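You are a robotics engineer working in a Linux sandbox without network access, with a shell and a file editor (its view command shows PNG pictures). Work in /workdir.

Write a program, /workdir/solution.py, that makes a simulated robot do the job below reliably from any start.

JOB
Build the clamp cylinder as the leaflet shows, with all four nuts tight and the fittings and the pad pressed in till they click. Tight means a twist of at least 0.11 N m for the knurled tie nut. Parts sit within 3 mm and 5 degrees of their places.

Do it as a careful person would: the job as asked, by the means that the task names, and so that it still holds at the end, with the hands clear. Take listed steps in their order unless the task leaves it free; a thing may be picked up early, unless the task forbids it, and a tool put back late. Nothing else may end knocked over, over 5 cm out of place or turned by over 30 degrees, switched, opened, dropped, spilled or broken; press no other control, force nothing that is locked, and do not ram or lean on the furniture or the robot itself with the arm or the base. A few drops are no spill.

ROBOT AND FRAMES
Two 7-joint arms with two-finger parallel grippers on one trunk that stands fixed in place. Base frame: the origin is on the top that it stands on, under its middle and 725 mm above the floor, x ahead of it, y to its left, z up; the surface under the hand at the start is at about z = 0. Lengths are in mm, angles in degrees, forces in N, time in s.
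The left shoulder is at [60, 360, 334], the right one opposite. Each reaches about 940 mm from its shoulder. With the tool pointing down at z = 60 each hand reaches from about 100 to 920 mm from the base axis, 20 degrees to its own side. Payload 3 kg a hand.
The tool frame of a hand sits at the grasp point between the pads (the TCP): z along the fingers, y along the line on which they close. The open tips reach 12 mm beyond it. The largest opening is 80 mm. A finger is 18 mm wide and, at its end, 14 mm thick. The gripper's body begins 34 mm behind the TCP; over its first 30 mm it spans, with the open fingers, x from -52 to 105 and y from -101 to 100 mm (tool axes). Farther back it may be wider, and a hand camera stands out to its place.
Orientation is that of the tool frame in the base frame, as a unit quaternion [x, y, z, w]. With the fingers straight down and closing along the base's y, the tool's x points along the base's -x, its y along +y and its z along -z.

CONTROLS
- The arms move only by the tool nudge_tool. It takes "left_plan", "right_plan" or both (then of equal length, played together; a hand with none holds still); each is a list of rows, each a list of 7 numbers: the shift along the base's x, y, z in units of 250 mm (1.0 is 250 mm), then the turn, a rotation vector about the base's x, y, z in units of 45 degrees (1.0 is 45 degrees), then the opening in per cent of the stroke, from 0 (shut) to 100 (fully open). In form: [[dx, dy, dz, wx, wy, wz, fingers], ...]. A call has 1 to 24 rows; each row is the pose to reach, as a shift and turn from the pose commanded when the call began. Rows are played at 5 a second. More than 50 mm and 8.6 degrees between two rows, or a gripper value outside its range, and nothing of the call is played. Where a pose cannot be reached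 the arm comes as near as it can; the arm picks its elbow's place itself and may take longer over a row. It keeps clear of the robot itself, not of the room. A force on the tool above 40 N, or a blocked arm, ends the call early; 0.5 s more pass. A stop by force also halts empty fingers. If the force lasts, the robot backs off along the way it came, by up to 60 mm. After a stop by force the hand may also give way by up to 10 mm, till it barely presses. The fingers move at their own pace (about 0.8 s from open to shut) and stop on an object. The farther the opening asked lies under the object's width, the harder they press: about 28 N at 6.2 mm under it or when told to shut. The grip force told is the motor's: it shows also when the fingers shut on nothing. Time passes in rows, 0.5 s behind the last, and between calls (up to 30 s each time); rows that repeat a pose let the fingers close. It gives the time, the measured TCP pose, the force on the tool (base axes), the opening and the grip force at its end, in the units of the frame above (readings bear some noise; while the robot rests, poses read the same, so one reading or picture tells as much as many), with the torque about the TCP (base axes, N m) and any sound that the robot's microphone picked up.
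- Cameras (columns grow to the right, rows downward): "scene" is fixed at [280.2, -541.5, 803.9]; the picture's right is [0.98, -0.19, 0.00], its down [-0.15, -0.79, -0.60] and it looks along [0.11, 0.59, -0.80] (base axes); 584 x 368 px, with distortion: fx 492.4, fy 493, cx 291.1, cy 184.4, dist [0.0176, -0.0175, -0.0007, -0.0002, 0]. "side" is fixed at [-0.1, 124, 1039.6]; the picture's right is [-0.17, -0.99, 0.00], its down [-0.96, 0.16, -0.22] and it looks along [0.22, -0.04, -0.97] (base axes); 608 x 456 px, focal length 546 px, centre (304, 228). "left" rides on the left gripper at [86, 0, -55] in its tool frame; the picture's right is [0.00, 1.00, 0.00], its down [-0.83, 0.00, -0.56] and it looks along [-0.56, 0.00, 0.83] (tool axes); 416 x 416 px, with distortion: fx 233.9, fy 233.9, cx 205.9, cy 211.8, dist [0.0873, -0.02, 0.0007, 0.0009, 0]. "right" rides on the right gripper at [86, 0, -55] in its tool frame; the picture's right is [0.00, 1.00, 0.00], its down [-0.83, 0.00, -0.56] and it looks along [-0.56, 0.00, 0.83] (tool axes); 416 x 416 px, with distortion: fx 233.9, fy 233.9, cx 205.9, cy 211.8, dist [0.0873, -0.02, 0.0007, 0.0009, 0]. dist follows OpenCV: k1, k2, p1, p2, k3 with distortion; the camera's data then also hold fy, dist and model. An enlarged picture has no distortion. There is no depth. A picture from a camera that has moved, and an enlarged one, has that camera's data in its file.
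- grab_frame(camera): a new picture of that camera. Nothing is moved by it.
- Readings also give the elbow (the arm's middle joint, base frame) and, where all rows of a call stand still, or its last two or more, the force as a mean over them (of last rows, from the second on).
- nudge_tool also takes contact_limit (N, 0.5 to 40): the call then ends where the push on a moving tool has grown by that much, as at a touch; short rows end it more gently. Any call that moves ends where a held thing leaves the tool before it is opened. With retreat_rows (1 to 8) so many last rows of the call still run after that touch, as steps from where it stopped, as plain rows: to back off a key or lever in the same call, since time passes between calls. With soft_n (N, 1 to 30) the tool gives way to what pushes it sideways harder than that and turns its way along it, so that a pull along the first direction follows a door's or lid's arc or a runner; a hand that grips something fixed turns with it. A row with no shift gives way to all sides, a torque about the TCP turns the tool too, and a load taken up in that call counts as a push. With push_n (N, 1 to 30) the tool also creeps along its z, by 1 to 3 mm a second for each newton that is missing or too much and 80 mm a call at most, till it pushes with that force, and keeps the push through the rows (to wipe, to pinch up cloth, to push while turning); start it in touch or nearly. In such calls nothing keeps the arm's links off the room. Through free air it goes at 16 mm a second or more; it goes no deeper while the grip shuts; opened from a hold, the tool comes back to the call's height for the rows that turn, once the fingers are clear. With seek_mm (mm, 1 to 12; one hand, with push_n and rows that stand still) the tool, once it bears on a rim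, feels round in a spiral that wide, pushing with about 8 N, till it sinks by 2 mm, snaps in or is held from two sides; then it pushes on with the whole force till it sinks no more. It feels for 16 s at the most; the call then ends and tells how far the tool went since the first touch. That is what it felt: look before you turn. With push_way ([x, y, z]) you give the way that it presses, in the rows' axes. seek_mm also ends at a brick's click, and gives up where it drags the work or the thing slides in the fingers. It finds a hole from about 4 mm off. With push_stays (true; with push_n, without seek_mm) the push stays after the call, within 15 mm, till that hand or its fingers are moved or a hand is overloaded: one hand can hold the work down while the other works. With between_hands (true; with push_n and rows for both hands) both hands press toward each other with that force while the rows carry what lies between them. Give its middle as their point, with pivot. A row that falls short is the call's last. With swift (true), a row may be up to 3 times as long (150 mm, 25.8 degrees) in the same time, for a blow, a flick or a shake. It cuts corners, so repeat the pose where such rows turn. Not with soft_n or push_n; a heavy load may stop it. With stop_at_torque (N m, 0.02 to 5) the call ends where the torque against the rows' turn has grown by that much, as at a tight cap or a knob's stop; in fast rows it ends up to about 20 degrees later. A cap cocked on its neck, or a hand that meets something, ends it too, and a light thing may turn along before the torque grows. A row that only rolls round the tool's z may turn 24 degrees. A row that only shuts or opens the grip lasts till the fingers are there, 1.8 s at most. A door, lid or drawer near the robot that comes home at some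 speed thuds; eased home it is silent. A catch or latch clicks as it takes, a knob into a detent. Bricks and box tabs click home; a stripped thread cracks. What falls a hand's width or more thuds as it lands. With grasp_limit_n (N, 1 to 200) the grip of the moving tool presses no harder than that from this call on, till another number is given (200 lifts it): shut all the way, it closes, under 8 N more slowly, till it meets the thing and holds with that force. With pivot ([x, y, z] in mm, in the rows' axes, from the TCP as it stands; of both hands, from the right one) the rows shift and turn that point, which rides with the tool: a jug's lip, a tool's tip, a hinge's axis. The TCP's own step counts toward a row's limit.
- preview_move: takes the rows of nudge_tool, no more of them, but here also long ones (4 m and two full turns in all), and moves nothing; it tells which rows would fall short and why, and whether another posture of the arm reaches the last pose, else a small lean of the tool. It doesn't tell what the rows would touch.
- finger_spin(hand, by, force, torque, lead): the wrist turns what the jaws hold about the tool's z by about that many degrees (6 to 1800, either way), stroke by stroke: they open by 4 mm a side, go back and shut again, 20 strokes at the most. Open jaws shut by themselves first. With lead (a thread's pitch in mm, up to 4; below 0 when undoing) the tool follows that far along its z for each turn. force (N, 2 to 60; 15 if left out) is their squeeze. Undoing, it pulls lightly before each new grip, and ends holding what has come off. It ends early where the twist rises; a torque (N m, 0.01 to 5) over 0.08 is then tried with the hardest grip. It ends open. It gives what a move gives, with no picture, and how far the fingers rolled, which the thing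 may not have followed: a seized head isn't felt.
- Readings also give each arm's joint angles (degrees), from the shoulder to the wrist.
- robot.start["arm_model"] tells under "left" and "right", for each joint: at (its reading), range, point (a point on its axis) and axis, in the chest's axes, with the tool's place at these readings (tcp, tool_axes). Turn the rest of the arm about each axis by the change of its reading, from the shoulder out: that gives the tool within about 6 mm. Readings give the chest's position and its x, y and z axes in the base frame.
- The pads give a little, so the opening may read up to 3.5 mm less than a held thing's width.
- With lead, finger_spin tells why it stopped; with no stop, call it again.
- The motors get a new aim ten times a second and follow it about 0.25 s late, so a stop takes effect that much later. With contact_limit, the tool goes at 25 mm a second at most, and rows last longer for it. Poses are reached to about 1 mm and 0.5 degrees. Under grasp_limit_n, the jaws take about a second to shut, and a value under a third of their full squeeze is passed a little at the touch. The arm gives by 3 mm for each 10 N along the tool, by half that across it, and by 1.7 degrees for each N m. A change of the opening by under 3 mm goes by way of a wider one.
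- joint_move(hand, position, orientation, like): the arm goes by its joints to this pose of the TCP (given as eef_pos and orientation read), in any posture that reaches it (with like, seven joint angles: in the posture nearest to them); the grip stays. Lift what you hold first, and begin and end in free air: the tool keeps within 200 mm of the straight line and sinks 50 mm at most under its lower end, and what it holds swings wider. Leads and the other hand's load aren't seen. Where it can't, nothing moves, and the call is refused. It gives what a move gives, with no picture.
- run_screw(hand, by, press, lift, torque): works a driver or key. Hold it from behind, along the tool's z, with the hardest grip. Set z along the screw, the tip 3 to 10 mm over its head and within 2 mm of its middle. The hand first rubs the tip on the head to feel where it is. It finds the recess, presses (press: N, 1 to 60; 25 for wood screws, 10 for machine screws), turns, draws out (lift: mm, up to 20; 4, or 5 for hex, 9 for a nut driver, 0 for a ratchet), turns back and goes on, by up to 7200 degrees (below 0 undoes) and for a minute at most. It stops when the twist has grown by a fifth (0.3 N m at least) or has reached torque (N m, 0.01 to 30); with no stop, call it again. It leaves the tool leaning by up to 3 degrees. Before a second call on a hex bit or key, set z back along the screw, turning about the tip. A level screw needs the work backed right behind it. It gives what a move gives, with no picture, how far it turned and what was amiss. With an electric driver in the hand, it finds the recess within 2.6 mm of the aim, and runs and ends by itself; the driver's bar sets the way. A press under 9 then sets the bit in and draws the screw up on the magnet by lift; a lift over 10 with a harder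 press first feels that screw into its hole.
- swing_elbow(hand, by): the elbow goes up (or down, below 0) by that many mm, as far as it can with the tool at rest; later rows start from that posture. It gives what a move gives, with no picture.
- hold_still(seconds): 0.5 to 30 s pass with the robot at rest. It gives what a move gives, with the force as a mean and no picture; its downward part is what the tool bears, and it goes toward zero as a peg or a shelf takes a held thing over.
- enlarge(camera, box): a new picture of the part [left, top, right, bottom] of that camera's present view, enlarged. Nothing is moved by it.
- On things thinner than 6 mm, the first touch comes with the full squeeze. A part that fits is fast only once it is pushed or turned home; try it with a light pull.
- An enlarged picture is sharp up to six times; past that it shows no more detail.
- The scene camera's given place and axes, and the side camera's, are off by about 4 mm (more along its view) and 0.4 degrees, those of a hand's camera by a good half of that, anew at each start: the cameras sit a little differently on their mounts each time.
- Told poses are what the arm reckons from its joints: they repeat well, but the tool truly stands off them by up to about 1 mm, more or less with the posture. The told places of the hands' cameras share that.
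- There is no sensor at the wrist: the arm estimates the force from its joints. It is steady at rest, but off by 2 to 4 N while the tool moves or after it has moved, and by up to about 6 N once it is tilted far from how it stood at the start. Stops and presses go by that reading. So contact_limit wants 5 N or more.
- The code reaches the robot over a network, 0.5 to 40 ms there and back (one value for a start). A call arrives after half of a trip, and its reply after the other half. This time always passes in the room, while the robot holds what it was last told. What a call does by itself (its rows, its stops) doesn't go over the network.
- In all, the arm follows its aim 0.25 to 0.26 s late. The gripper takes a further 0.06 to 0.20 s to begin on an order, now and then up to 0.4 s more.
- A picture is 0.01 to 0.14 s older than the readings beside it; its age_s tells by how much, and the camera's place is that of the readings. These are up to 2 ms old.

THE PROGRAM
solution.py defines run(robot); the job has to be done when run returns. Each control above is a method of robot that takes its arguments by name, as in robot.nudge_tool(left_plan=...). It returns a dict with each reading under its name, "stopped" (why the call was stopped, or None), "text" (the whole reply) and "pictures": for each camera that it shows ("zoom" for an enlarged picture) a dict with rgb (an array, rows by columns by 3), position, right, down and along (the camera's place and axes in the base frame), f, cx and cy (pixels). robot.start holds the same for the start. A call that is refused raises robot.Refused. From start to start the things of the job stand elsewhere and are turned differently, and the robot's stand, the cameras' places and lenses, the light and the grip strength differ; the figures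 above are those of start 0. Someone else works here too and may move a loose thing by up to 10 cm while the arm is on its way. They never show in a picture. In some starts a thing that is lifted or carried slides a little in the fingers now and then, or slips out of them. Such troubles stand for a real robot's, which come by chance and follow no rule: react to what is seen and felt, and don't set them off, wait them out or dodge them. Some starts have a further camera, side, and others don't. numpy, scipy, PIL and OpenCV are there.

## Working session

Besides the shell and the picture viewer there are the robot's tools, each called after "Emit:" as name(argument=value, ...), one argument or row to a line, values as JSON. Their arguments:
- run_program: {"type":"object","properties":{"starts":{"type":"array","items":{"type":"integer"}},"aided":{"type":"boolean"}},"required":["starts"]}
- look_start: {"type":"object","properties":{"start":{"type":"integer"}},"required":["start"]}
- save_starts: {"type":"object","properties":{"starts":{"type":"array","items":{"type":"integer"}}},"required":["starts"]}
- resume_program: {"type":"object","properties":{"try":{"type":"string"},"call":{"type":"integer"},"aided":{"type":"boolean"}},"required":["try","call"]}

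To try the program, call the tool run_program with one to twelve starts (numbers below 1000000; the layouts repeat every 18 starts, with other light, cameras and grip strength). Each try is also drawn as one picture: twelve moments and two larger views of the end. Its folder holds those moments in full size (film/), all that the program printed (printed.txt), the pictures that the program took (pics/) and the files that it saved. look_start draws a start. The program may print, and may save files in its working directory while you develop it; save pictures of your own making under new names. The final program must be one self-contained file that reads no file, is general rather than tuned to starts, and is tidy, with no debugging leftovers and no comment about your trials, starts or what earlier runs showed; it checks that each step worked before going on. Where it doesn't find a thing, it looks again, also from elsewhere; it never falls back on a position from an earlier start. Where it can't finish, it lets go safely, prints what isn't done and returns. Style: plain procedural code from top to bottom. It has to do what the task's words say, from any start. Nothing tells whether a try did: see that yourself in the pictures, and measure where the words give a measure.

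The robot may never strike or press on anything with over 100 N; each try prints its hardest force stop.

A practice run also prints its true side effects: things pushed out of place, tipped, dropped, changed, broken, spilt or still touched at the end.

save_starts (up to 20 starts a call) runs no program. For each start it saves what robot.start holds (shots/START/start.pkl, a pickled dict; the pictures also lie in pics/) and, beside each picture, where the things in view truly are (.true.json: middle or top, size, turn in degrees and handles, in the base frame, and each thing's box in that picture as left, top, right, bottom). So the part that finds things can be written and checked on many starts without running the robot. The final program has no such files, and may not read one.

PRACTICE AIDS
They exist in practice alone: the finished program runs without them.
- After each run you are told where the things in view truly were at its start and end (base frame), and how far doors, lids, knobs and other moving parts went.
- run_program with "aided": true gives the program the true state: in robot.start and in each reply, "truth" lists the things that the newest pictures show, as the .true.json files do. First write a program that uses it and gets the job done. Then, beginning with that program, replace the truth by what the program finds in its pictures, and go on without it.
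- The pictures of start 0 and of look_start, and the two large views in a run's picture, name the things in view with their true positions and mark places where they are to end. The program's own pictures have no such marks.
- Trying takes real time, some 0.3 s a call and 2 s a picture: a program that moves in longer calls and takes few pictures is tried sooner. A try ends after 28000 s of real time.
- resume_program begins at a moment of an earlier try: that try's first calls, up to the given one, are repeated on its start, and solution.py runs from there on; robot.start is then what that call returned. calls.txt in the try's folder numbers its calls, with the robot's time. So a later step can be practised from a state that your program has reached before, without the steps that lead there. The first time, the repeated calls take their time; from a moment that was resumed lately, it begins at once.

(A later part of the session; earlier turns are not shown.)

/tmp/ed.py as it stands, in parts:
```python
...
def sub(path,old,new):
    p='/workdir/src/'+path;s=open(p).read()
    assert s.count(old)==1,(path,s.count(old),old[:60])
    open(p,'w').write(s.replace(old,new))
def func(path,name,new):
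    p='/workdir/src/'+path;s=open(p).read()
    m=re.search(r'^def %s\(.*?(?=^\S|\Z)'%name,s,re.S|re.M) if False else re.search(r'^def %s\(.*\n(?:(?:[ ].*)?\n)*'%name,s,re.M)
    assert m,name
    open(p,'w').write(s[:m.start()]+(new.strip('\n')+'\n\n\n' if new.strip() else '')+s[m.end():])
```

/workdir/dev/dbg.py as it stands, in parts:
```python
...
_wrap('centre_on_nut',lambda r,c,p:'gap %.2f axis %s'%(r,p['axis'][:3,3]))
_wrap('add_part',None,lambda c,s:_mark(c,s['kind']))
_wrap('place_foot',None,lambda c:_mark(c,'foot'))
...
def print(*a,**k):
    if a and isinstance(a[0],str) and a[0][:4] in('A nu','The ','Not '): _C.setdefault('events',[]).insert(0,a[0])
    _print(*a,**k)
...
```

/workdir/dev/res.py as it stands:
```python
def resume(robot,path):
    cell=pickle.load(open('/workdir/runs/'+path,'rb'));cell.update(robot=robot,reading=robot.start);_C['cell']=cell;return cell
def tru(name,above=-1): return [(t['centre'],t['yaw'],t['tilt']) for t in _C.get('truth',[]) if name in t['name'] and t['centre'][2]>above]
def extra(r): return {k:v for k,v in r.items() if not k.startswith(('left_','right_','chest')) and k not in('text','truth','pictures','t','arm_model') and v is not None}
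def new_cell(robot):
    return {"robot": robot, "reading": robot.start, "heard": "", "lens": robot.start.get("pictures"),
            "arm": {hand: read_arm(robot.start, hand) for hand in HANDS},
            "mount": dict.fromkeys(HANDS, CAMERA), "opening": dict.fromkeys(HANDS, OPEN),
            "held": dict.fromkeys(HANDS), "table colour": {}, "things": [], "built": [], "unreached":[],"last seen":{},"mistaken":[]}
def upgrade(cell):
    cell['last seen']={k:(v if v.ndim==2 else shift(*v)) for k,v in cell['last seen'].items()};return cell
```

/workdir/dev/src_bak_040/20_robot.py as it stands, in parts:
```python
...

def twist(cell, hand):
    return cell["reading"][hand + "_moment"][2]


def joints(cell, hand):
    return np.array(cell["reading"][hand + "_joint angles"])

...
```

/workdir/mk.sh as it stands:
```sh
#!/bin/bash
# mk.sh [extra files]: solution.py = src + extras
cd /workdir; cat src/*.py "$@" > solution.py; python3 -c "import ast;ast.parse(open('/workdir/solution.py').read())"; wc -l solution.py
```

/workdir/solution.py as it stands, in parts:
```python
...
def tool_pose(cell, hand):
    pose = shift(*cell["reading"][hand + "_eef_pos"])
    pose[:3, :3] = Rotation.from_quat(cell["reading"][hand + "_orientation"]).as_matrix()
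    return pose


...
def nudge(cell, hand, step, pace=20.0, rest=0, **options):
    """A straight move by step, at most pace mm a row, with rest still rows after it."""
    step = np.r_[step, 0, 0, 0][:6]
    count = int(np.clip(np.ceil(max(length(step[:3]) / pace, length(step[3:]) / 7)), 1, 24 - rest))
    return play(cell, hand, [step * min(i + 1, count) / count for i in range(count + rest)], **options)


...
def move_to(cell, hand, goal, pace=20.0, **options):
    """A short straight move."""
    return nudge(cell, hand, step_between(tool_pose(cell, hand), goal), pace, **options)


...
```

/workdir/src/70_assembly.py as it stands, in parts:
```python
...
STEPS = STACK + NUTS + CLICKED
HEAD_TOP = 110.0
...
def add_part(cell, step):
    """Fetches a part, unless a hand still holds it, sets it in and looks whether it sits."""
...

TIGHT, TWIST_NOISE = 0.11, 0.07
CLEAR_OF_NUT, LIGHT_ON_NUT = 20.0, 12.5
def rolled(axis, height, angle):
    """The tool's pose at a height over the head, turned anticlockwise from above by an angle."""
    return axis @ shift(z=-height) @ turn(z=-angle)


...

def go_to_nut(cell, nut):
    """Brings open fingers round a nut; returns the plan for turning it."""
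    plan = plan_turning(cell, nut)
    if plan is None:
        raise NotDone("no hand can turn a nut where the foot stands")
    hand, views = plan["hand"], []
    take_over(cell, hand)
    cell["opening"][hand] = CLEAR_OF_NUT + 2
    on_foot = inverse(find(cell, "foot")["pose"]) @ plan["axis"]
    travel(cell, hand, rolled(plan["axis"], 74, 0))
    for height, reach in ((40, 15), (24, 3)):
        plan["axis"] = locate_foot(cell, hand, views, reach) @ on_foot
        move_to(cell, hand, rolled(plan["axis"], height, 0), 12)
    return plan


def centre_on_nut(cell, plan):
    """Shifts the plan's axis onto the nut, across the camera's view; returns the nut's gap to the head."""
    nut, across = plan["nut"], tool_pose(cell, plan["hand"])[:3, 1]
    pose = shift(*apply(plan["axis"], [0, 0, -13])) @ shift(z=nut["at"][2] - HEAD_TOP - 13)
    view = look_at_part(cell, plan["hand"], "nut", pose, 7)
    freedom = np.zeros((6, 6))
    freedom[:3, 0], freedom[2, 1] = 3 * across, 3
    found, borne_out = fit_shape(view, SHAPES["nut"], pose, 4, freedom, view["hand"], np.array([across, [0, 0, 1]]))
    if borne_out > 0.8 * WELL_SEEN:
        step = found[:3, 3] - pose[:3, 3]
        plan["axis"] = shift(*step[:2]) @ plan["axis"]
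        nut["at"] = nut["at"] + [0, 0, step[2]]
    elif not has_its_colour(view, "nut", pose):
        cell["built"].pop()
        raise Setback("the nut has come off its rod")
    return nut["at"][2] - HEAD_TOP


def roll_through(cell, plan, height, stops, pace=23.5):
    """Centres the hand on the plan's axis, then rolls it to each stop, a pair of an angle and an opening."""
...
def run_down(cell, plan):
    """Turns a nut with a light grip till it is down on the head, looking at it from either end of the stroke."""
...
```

Emit:
resume_program(
  try="043_start150",
  call=615,
  aided=true,
)

```text
start 150: the program ran to its end; ended at 1339 s after 147 calls; force stops 0; side effects: none; picture: runs/046_start150/film.png
truly, at the start (base frame, mm): cylinder foot middle [194.0, 62.0, 60.0], turned -176.0 degrees; barrel gasket middle [222.0, 220.0, 14.0], turned -128.0 degrees; cylinder barrel middle [93.0, 155.0, 30.0], turned 106.0 degrees; piston middle [467.0, 220.0, 50.0], turned 88.0 degrees; buffer ring middle [407.0, 363.0, 5.0], turned 118.0 degrees; cylinder head middle [100.0, -195.0, 10.0], turned 139.0 degrees; rod bush middle [311.0, -150.0, 11.0], turned -91.0 degrees; knurled tie nut middle [355.0, -46.0, 7.0], turned -3.0 degrees; knurled tie nut middle [532.0, -112.0, 7.0], turned -99.0 degrees; knurled tie nut middle [217.0, -171.0, 7.0], turned -105.0 degrees; knurled tie nut middle [234.0, -96.0, 7.0], turned 94.0 degrees; red air fitting middle [550.0, -48.0, 16.0], turned -10.0 degrees; blue air fitting middle [368.0, 203.0, 16.0], turned 25.0 degrees; pressure pad middle [439.0, 34.0, 9.0], turned 38.0 degrees; cylinder leaflet middle [629.0, 250.0, 133.0], turned -90.0 degrees; fitting block middle [445.0, -150.0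, 10.0], turned -90.0 degrees
truly, at the end (base frame, mm): cylinder foot middle [196.0, 74.0, 60.0], turned 175.0 degrees; barrel gasket middle [196.0, 73.0, 32.0], turned -116.0 degrees; cylinder barrel middle [197.0, 74.0, 64.0], turned 115.0 degrees; piston middle [197.0, 73.0, 90.0], turned 111.0 degrees; cylinder head middle [180.0, 75.0, 100.0], turned 175.0 degrees; rod bush middle [197.0, 73.0, 109.0], turned 180.0 degrees; knurled tie nut middle [174.0, 54.0, 117.0], turned -7.0 degrees; knurled tie nut middle [532.0, -112.0, 7.0], turned -99.0 degrees; knurled tie nut middle [177.0, 96.0, 117.0], turned 178.0 degrees; knurled tie nut middle [219.0, 93.0, 117.0], turned 84.0 degrees; red air fitting middle [550.0, -48.0, 16.0], turned -10.0 degrees; blue air fitting middle [368.0, 203.0, 16.0], turned 25.0 degrees; pressure pad middle [439.0, 34.0, 9.0], turned 38.0 degrees; gasket rest middle [222.0, 220.0, 6.0], turned -128.0 degrees; fitting block middle [445.0, -150.0, 10.0], turned -90.0 degrees
 -11  29 -24]  
1332.2    #141 r nudge 7 {'stop_at_torque': 0.08} [177.7, 95.0, 131.8] F [-1.0, -0.2, -1.0] w 19.7 0.0 [ 31  10  41 143 -14  29 -66]  
1333.5    #142 r nudge 4  [177.9, 95.9, 132.4] F [0.1, -0.5, -0.8] w 19.7 0.0 [ 38  10  35 142 -12  29 -23]  
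1335.5    #143 r nudge 7 {'stop_at_torque': 0.06} [177.4, 96.2, 132.3] F [0.4, 0.7, -1.5] w 19.7 0.0 [ 34  10  39 142 -14  29 -50]  row 6 (right hand): the torque grew by the amount asked; the commanded pose is now the measured one
1336.8    #144 r nudge 3  [177.7, 95.9, 132.3] F [1.0, 0.1, -0.6] w 19.7 0.1 [ 38  10  36 143 -11  29 -23]  
1339.1    #145 r nudge 7 {'stop_at_torque': 0.08} [178.2, 95.3, 131.8] F [0.2, -0.3, -0.8] w 19.7 0.2 [ 31  11  42 142 -15  29 -66]  
RES air -1 [0.06, 0.04, 0.06, 0.08, 0.06, 0.08, 0.1, 0.08, 0.06, 0.08] [(-0.18, -0.09), (-0.09, -0.13), (-0.15, -0.19), (-0.17, -0.13), (-0.13, -0.22), (-0.09, -0.19), (-0.11, -0.08), (-0.21, -0.12), (-0.04, -0.14), (-0.17, -0.15)]
                                                                                                                                                                                                                                                                                                                                                                                                                                                                                                                                                                                                                                                                                                                                                                                                                                                                                                                                                                                                                                                                                                                                                                                                                                                                                                                                                                                                                                                                                                                                                            
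END t=1339 real=282 built=9 []
```

```bash
cd /workdir && cp dev/clean_042.py solution.py; grep -h RES runs/046*/printed.txt | cut -c1-500
```

```text
RES yaw right [178.0] [ 32.2  10.8  41.5 142.9 -14.4  29.8 -90.8]
RES rest [-0.11, -0.1, -0.1, -0.12, -0.12, -0.13] [-0.12, -0.15, -0.15, -0.12]
RES 22 13.5 [0.06, 0.01, -0.1, -0.11] 0.160 0.120
RES 19 13.7 [0.07, 0.02, 0.0, 0.01] 0.070 0.010
RES 16 13.8 [-0.01, -0.04, -0.11, -0.13] 0.100 0.090
RES 13 14.1 [-0.02, 0.0, -0.12, -0.14] 0.100 0.140
RES 10 14.2 [0.05, -0.01, -0.05, -0.06] 0.100 0.050
RES 7 14.3 [-0.06, -0.08, -0.16, -0.16] 0.100 0.080
RES 4 14.3 [0.0, -0.02, -0.11, -0.12] 0.110 0.100
RES 1 14.3 [-0.02, -0.07, -0.1, -0.12] 0.080 0.050
RES -2 14.2 [-0.07, -0.06, -0.11, -0.11] 0.040 0.050
RES -5 14.2 [-0.13, -0.16, -0.13, -0.14] 0.000 -0.020
RES -8 14.0 [-0.12, -0.19, -0.09, -0.08] -0.030 -0.110
RES -11 13.9 [-0.14, -0.14, -0.12, -0.14] -0.020 0.000
RES -14 13.6 [-0.13, -0.17, -0.15, -0.13] 0.020 -0.040
RES -17 13.5 [-0.15, -0.13, -0.1, -0.1] -0.050 -0.030
RES -20 13.5 [-0.07, -0.1, -0.15, -0.15] 0.080 0.050
RES -23 13.5 [-0.07, -0.02, -0.14, -0.13] 0.070 0.110
RES -26 13.7 [0.08, 0.01, -0.07, -0.07] 0.150 0.080
RES yaw [178.0]
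RES air 1 [0.06, 0.04, 0.02, 0.02, 0.02, 0.02, 0.02, 0.02, 0.02, 0.02] [(-0.26, -0.11), (-0.09, -0.17), (-0.14, -0.07), (-0.08, -0.21), (-0.13, -0.14), (-0.16, -0.04), (-0.18, -0.16), (-0.21, -0.16), (-0.09, -0.14), (-0.17, -0.13)]
RES air -1 [0.06, 0.04, 0.06, 0.08, 0.06, 0.08, 0.1, 0.08, 0.06, 0.08] [(-0.18, -0.09), (-0.09, -0.13), (-0.15, -0.19), (-0.17, -0.13), (-0.13, -0.22), (-0.09, -0.19), (-0.11, -0.08), (-0.21, -0.12), (-0.04, -0.14), (-0.17, -0.15)]
```

```bash
cd /workdir && cp -r src dev/src_bak_042 && cat dev/ed.py && grep -n "def twist" -A4 runs/035_start114/solution.py; cat > /tmp/e.py <<'E'
exec(open('dev/ed.py').read())
F='70_assembly.py'
sub(F,'TIGHT, TWIST_NOISE = 0.11, 0.07','TIGHT, TWIST_NOISE = 0.11, 0.05')
sub(F,'''def go_to_nut(cell, nut):''','''def twist(cell, hand):
    """The arm's estimate of the torque against tightening. It has an offset that depends on the posture."""
    return -float(tool_pose(cell, hand)[:3, 2] @ cell["reading"][hand + "_moment"])


def go_to_nut(cell, nut):''')
sub(F,'''        move_to(cell, hand, rolled(plan["axis"], height, 0), 12)
    return plan
''','''        move_to(cell, hand, rolled(plan["axis"], height, 0), 12)
    plan["idle twists"] = [twist(cell, hand)]
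    return plan
''')
sub(F,'''    nut, across = plan["nut"], tool_pose(cell, plan["hand"])[:3, 1]
''','''    nut, across = plan["nut"], tool_pose(cell, plan["hand"])[:3, 1]
    plan["idle twists"].append(twist(cell, plan["hand"]))
''')
func(F,'tighten','''def hard_stroke(cell, plan):
    """One stroke on a nut with the hardest grip; tells whether it has met more than the asked twist."""
    hand, half = plan["hand"], min(plan["half"], 22)
    middle = np.clip(-plan["bias"], half - plan["half"], plan["half"] - half)
    roll_through(cell, plan, 17, [(middle + half, CLEAR_OF_NUT), (middle + half, 0)], 15)
    counted_from = max(twist(cell, hand), 0)  # the torque stop takes a reading below zero for zero
    growth = max(float(np.mean(plan["idle twists"])) + TIGHT + TWIST_NOISE - counted_from, 0.02)
    stroke = move_to(cell, hand, rolled(plan["axis"], 17, middle - half), stop_at_torque=growth)
    roll_through(cell, plan, 17, [(middle - half, 0), (middle - half, CLEAR_OF_NUT)], 15)
    return bool(stroke["stopped"])


def tighten(cell, plan):
    """Turns a nut in sets of five hard strokes till most strokes of a set have met the asked twist."""
    for _ in range(9):
        for end in (-plan["half"], plan["half"]):
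            roll_through(cell, plan, 23, [(end, CLEAR_OF_NUT)])
            centre_on_nut(cell, plan)
        if sum(hard_stroke(cell, plan) for _ in range(5)) > 2:
            break
    else:
        print("A nut is down on the head and turned with the hardest grip, but its twist could not be felt.")
    plan["nut"]["at"] = np.array([*plan["nut"]["at"][:2], HEAD_TOP])
    nudge(cell, plan["hand"], [0, 0, 45], 12)
''')
E
python3 /tmp/e.py; diff dev/src_bak_042/70_assembly.py src/70_assembly.py
sed -i "s/^_wrap('add_part',None/_wrap('hard_stroke',lambda r,c,p:'%s idle %.3f sd %.3f n%d'%(r,np.mean(p['idle twists']),np.std(p['idle twists']),len(p['idle twists'])))\n&/" dev/dbg.py
cat > dev/e47.py <<'E'
def _run(robot):
    cell=resume(robot,'043_start150/cell_615.pkl')
    add_part(cell,STEPS[9])
    plan=go_to_nut(cell,cell['built'][9])
    for k in range(3):
        for end in (-plan["half"], plan["half"]):
            roll_through(cell, plan, 23, [(end, CLEAR_OF_NUT)]);centre_on_nut(cell, plan)
    print('RES free nut',[hard_stroke(cell,plan) for k in range(10)])
    run_down(cell,plan);tighten(cell,plan)
    plan=go_to_nut(cell,cell['built'][7]);run_down(cell,plan);tighten(cell,plan)
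E
./mk.sh dev/dbg.py dev/res.py dev/e47.py
```

```text
import re
def sub(path,old,new):
    p='/workdir/src/'+path;s=open(p).read()
    assert s.count(old)==1,(path,s.count(old),old[:60])
    open(p,'w').write(s.replace(old,new))
def func(path,name,new):
    p='/workdir/src/'+path;s=open(p).read()
    m=re.search(r'^def %s\(.*?(?=^\S|\Z)'%name,s,re.S|re.M) if False else re.search(r'^def %s\(.*\n(?:(?:[ ].*)?\n)*'%name,s,re.M)
    assert m,name
    open(p,'w').write(s[:m.start()]+(new.strip('\n')+'\n\n\n' if new.strip() else '')+s[m.end():])
290:def twist(cell, hand):
291-    return cell["reading"][hand + "_moment"][2]
292-
293-
294-def joints(cell, hand):
237c237
< TIGHT, TWIST_NOISE = 0.11, 0.07
---
> TIGHT, TWIST_NOISE = 0.11, 0.05
269a270,274
> def twist(cell, hand):
>     """The arm's estimate of the torque against tightening. It has an offset that depends on the posture."""
>     return -float(tool_pose(cell, hand)[:3, 2] @ cell["reading"][hand + "_moment"])
> 
> 
282a288
>     plan["idle twists"] = [twist(cell, hand)]
288a295
>     plan["idle twists"].append(twist(cell, plan["hand"]))
335,337c342,344
< def tighten(cell, plan):
<     """Turns a nut with the hardest grip till most of the last strokes have met more than the asked twist."""
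<     hand, half, met = plan["hand"], min(plan["half"], 22), []
---
> def hard_stroke(cell, plan):
>     """One stroke on a nut with the hardest grip; tells whether it has met more than the asked twist."""
>     hand, half = plan["hand"], min(plan["half"], 22)
339,347c346,360
<     new_grip = [(middle + half, CLEAR_OF_NUT), (middle + half, 0)]
<     stroke_end = [(middle - half, 0), (middle - half, CLEAR_OF_NUT)]
<     roll_through(cell, plan, 23, new_grip[:1])
<     centre_on_nut(cell, plan)
<     for count in range(45):
<         roll_through(cell, plan, 17, stroke_end * (count > 0) + new_grip, 15)
<         stroke = move_to(cell, hand, rolled(plan["axis"], 17, middle - half), stop_at_torque=TIGHT + TWIST_NOISE)
<         met.append(bool(stroke["stopped"]))
<         if sum(met[-7:]) > 3:
---
>     roll_through(cell, plan, 17, [(middle + half, CLEAR_OF_NUT), (middle + half, 0)], 15)
>     counted_from = max(twist(cell, hand), 0)  # the torque stop takes a reading below zero for zero
>     growth = max(float(np.mean(plan["idle twists"])) + TIGHT + TWIST_NOISE - counted_from, 0.02)
>     stroke = move_to(cell, hand, rolled(plan["axis"], 17, middle - half), stop_at_torque=growth)
>     roll_through(cell, plan, 17, [(middle - half, 0), (middle - half, CLEAR_OF_NUT)], 15)
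>     return bool(stroke["stopped"])
> 
> 
> def tighten(cell, plan):
>     """Turns a nut in sets of five hard strokes till most strokes of a set have met the asked twist."""
>     for _ in range(9):
>         for end in (-plan["half"], plan["half"]):
>             roll_through(cell, plan, 23, [(end, CLEAR_OF_NUT)])
>             centre_on_nut(cell, plan)
>         if sum(hard_stroke(cell, plan) for _ in range(5)) > 2:
351d363
<     roll_through(cell, plan, 17, stroke_end, 15)
353c365
<     nudge(cell, hand, [0, 0, 45], 12)
---
>     nudge(cell, plan["hand"], [0, 0, 45], 12)
2140 solution.py
```

Emit:
resume_program(
  try="043_start150",
  call=615,
)

```text
start 150: the program ran to its end; ended at 1402 s after 154 calls; force stops 0; side effects: none; picture: runs/047_start150/film.png
truly, at the start (base frame, mm): cylinder foot middle [194.0, 62.0, 60.0], turned -176.0 degrees; barrel gasket middle [222.0, 220.0, 14.0], turned -128.0 degrees; cylinder barrel middle [93.0, 155.0, 30.0], turned 106.0 degrees; piston middle [467.0, 220.0, 50.0], turned 88.0 degrees; buffer ring middle [407.0, 363.0, 5.0], turned 118.0 degrees; cylinder head middle [100.0, -195.0, 10.0], turned 139.0 degrees; rod bush middle [311.0, -150.0, 11.0], turned -91.0 degrees; knurled tie nut middle [355.0, -46.0, 7.0], turned -3.0 degrees; knurled tie nut middle [532.0, -112.0, 7.0], turned -99.0 degrees; knurled tie nut middle [217.0, -171.0, 7.0], turned -105.0 degrees; knurled tie nut middle [234.0, -96.0, 7.0], turned 94.0 degrees; red air fitting middle [550.0, -48.0, 16.0], turned -10.0 degrees; blue air fitting middle [368.0, 203.0, 16.0], turned 25.0 degrees; pressure pad middle [439.0, 34.0, 9.0], turned 38.0 degrees; cylinder leaflet middle [629.0, 250.0, 133.0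], turned -90.0 degrees; fitting block middle [445.0, -150.0, 10.0], turned -90.0 degrees
truly, at the end (base frame, mm): cylinder foot middle [197.0, 74.0, 60.0], turned 176.0 degrees; barrel gasket middle [197.0, 73.0, 32.0], turned -116.0 degrees; cylinder barrel middle [197.0, 73.0, 64.0], turned 115.0 degrees; piston middle [197.0, 73.0, 90.0], turned 111.0 degrees; cylinder head middle [181.0, 75.0, 100.0], turned 175.0 degrees; rod bush middle [197.0, 73.0, 109.0], turned 8.0 degrees; knurled tie nut middle [174.0, 54.0, 117.0], turned -7.0 degrees; knurled tie nut middle [216.0, 51.0, 117.0], turned -35.0 degrees; knurled tie nut middle [178.0, 96.0, 117.0], turned 179.0 degrees; knurled tie nut middle [219.0, 93.0, 117.0], turned 83.0 degrees; red air fitting middle [550.0, -48.0, 16.0], turned -10.0 degrees; blue air fitting middle [368.0, 203.0, 16.0], turned 25.0 degrees; pressure pad middle [439.0, 34.0, 9.0], turned 38.0 degrees; gasket rest middle [222.0, 220.0, 6.0], turned -128.0 degrees; fitting block middle [445.0, -150.0, 10.0], turned -90.0 degrees; cylinder leaflet middle [629.0, 250.0, 133.0], turned -90.0 degrees
p_at_torque': 0.03728732089066189} [219.0, 92.7, 125.7] F [0.4, -0.7, -1.2] w 13.5 21.5 [  45   11   23  141   -9   29 -162]  row 2 (right hand): the torque grew by the amount asked; the commanded pose is now the measured one
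1395.7    #150 r nudge 5  [218.6, 93.0, 126.2] F [0.3, -0.2, -0.7] w 20.4 0.1 [  50   10   19  141   -7   28 -121]  
1395.7   hard_stroke True idle -0.123 sd 0.054 n8 (9.9s)
1397.8    #151 r nudge 5  [219.2, 92.6, 126.2] F [1.8, -0.7, -0.5] w 13.5 21.7 [  43   11   26  141  -10   29 -163]  
1399.7    #152 r nudge 7 {'stop_at_torque': 0.03728732089066189} [218.3, 92.7, 126.1] F [1.8, -3.2, 1.2] w 13.5 22.1 [  48   10   21  141   -7   28 -121]  
1401.0    #153 r nudge 3  [218.0, 93.8, 125.7] F [0.2, -0.3, -0.2] w 20.5 0.0 [  48   10   21  141   -7   28 -121]  
1401.0   hard_stroke False idle -0.123 sd 0.054 n8 (11.8s)
1402.3    #154 r nudge 4  [218.4, 93.7, 170.7] F [0.7, -0.3, -2.5] w 20.5 0.1 [  46    4   23  141   -2   35 -125]  
                                                                                                                                                                                                                                                                                                                                                                                                                                                                                                                                                                                                                                                                                                                                                                                                                                                                                                                                                                                                                                                                                                                                                                                                                                                                                                                                                                                                                                                                                                                                                            
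END t=1402 real=544 built=10 []
```

```bash
cd /workdir && ./mk.sh; grep -h "RES\|hard_stroke\|go_to_nut\|centre_on_nut gap" runs/047*/printed.txt | cut -c1-110
```

```text
2035 solution.py
1174.9 go_to_nut ========== turning call 23 real 75
1180.0   go_to_nut ('right', np.float64(46.0), np.float64(0.0)) (6.5s)
1181.6   centre_on_nut gap 5.62 axis [216.3  50.3 108.8] (1.0s)
1183.2   centre_on_nut gap 5.94 axis [216.3  50.5 108.8] (1.0s)
1184.7   centre_on_nut gap 5.54 axis [216.5  50.5 108.8] (0.8s)
1186.3   centre_on_nut gap 5.78 axis [216.5  50.4 108.8] (0.9s)
1187.8   centre_on_nut gap 5.58 axis [216.6  50.4 108.8] (0.9s)
1189.4   centre_on_nut gap 6.22 axis [216.6  50.5 108.8] (0.8s)
1195.1   hard_stroke False idle -0.079 sd 0.086 n7 (12.4s)
1200.6   hard_stroke False idle -0.079 sd 0.086 n7 (9.8s)
1206.2   hard_stroke False idle -0.079 sd 0.086 n7 (11.1s)
1211.7   hard_stroke False idle -0.079 sd 0.086 n7 (11.2s)
1217.5   hard_stroke False idle -0.079 sd 0.086 n7 (11.7s)
1223.3   hard_stroke False idle -0.079 sd 0.086 n7 (12.4s)
1229.1   hard_stroke False idle -0.079 sd 0.086 n7 (12.3s)
1234.6   hard_stroke False idle -0.079 sd 0.086 n7 (11.3s)
1240.0   hard_stroke False idle -0.079 sd 0.086 n7 (10.8s)
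1245.8   hard_stroke False idle -0.079 sd 0.086 n7 (12.9s)
RES free nut [False, False, False, False, False, False, False, False, False, False]
1247.2   centre_on_nut gap 4.92 axis [216.6  50.5 108.8] (0.8s)
1252.1   centre_on_nut gap 4.08 axis [216.6  50.5 108.8] (0.8s)
1256.9   centre_on_nut gap 4.05 axis [216.7  50.8 108.8] (0.8s)
1262.0   centre_on_nut gap 3.08 axis [216.3  50.8 108.8] (0.8s)
1266.8   centre_on_nut gap 2.68 axis [216.3  50.6 108.8] (0.8s)
1272.0   centre_on_nut gap 2.27 axis [216.3  50.6 108.8] (1.2s)
1276.7   centre_on_nut gap 2.05 axis [216.3  51.2 108.8] (0.9s)
1281.9   centre_on_nut gap 0.69 axis [216.2  51.2 108.8] (0.8s)
1286.6   centre_on_nut gap 1.30 axis [216.2  50.6 108.8] (0.8s)
1291.8   centre_on_nut gap 0.43 axis [216.5  50.6 108.8] (0.8s)
1296.5   centre_on_nut gap 0.30 axis [216.5  50.6 108.8] (0.9s)
1301.7   centre_on_nut gap -0.50 axis [216.1  50.7 108.8] (0.8s)
1306.5   centre_on_nut gap -0.30 axis [216.1  50.6 108.8] (0.9s)
1311.6   centre_on_nut gap -0.40 axis [216.1  50.6 108.8] (0.8s)
1312.6   centre_on_nut gap -0.54 axis [215.9  50.6 108.8] (0.8s)
1314.2   centre_on_nut gap -0.33 axis [215.9  50.6 108.8] (0.8s)
1319.9   hard_stroke True idle -0.115 sd 0.076 n23 (12.6s)
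1325.1   hard_stroke True idle -0.115 sd 0.076 n23 (9.7s)
1330.4   hard_stroke True idle -0.115 sd 0.076 n23 (11.1s)
1335.8   hard_stroke True idle -0.115 sd 0.076 n23 (10.8s)
1341.6   hard_stroke False idle -0.115 sd 0.076 n23 (11.3s)
1343.0 go_to_nut ========== turning call 118 real 433
1351.0   go_to_nut ('right', np.float64(46.0), np.float64(0.0)) (9.6s)
1352.7   centre_on_nut gap -0.54 axis [219.5  91.8 109.1] (0.9s)
1357.8   centre_on_nut gap -0.39 axis [219.6  92.7 109.1] (0.8s)
1362.6   centre_on_nut gap -0.77 axis [219.1  92.7 109.1] (0.8s)
1367.9   centre_on_nut gap -0.38 axis [219.1  92.8 109.1] (0.8s)
1372.7   centre_on_nut gap -0.97 axis [218.6  92.8 109.1] (0.8s)
1374.2   centre_on_nut gap -0.51 axis [218.6  93.  109.1] (0.9s)
1375.8   centre_on_nut gap -0.75 axis [218.6  93.  109.1] (0.8s)
1380.8   hard_stroke True idle -0.123 sd 0.054 n8 (9.7s)
1385.7   hard_stroke True idle -0.123 sd 0.054 n8 (9.4s)
1390.8   hard_stroke True idle -0.123 sd 0.054 n8 (9.1s)
1395.7   hard_stroke True idle -0.123 sd 0.054 n8 (9.9s)
1401.0   hard_stroke False idle -0.123 sd 0.054 n8 (11.8s)
```

```bash
cd /workdir && ./mk.sh && cp solution.py dev/clean_048.py && grep -c "development only" solution.py; tail -5 solution.py
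```

```text
2035 solution.py
0
        print(f"Not done: {', '.join(step['kind'] for step in STEPS[number:])} ({trouble}).")
    try:
        stand_back(cell)
    except Setback as trouble:
        print(f"The hands are not parked: {trouble}.")
```

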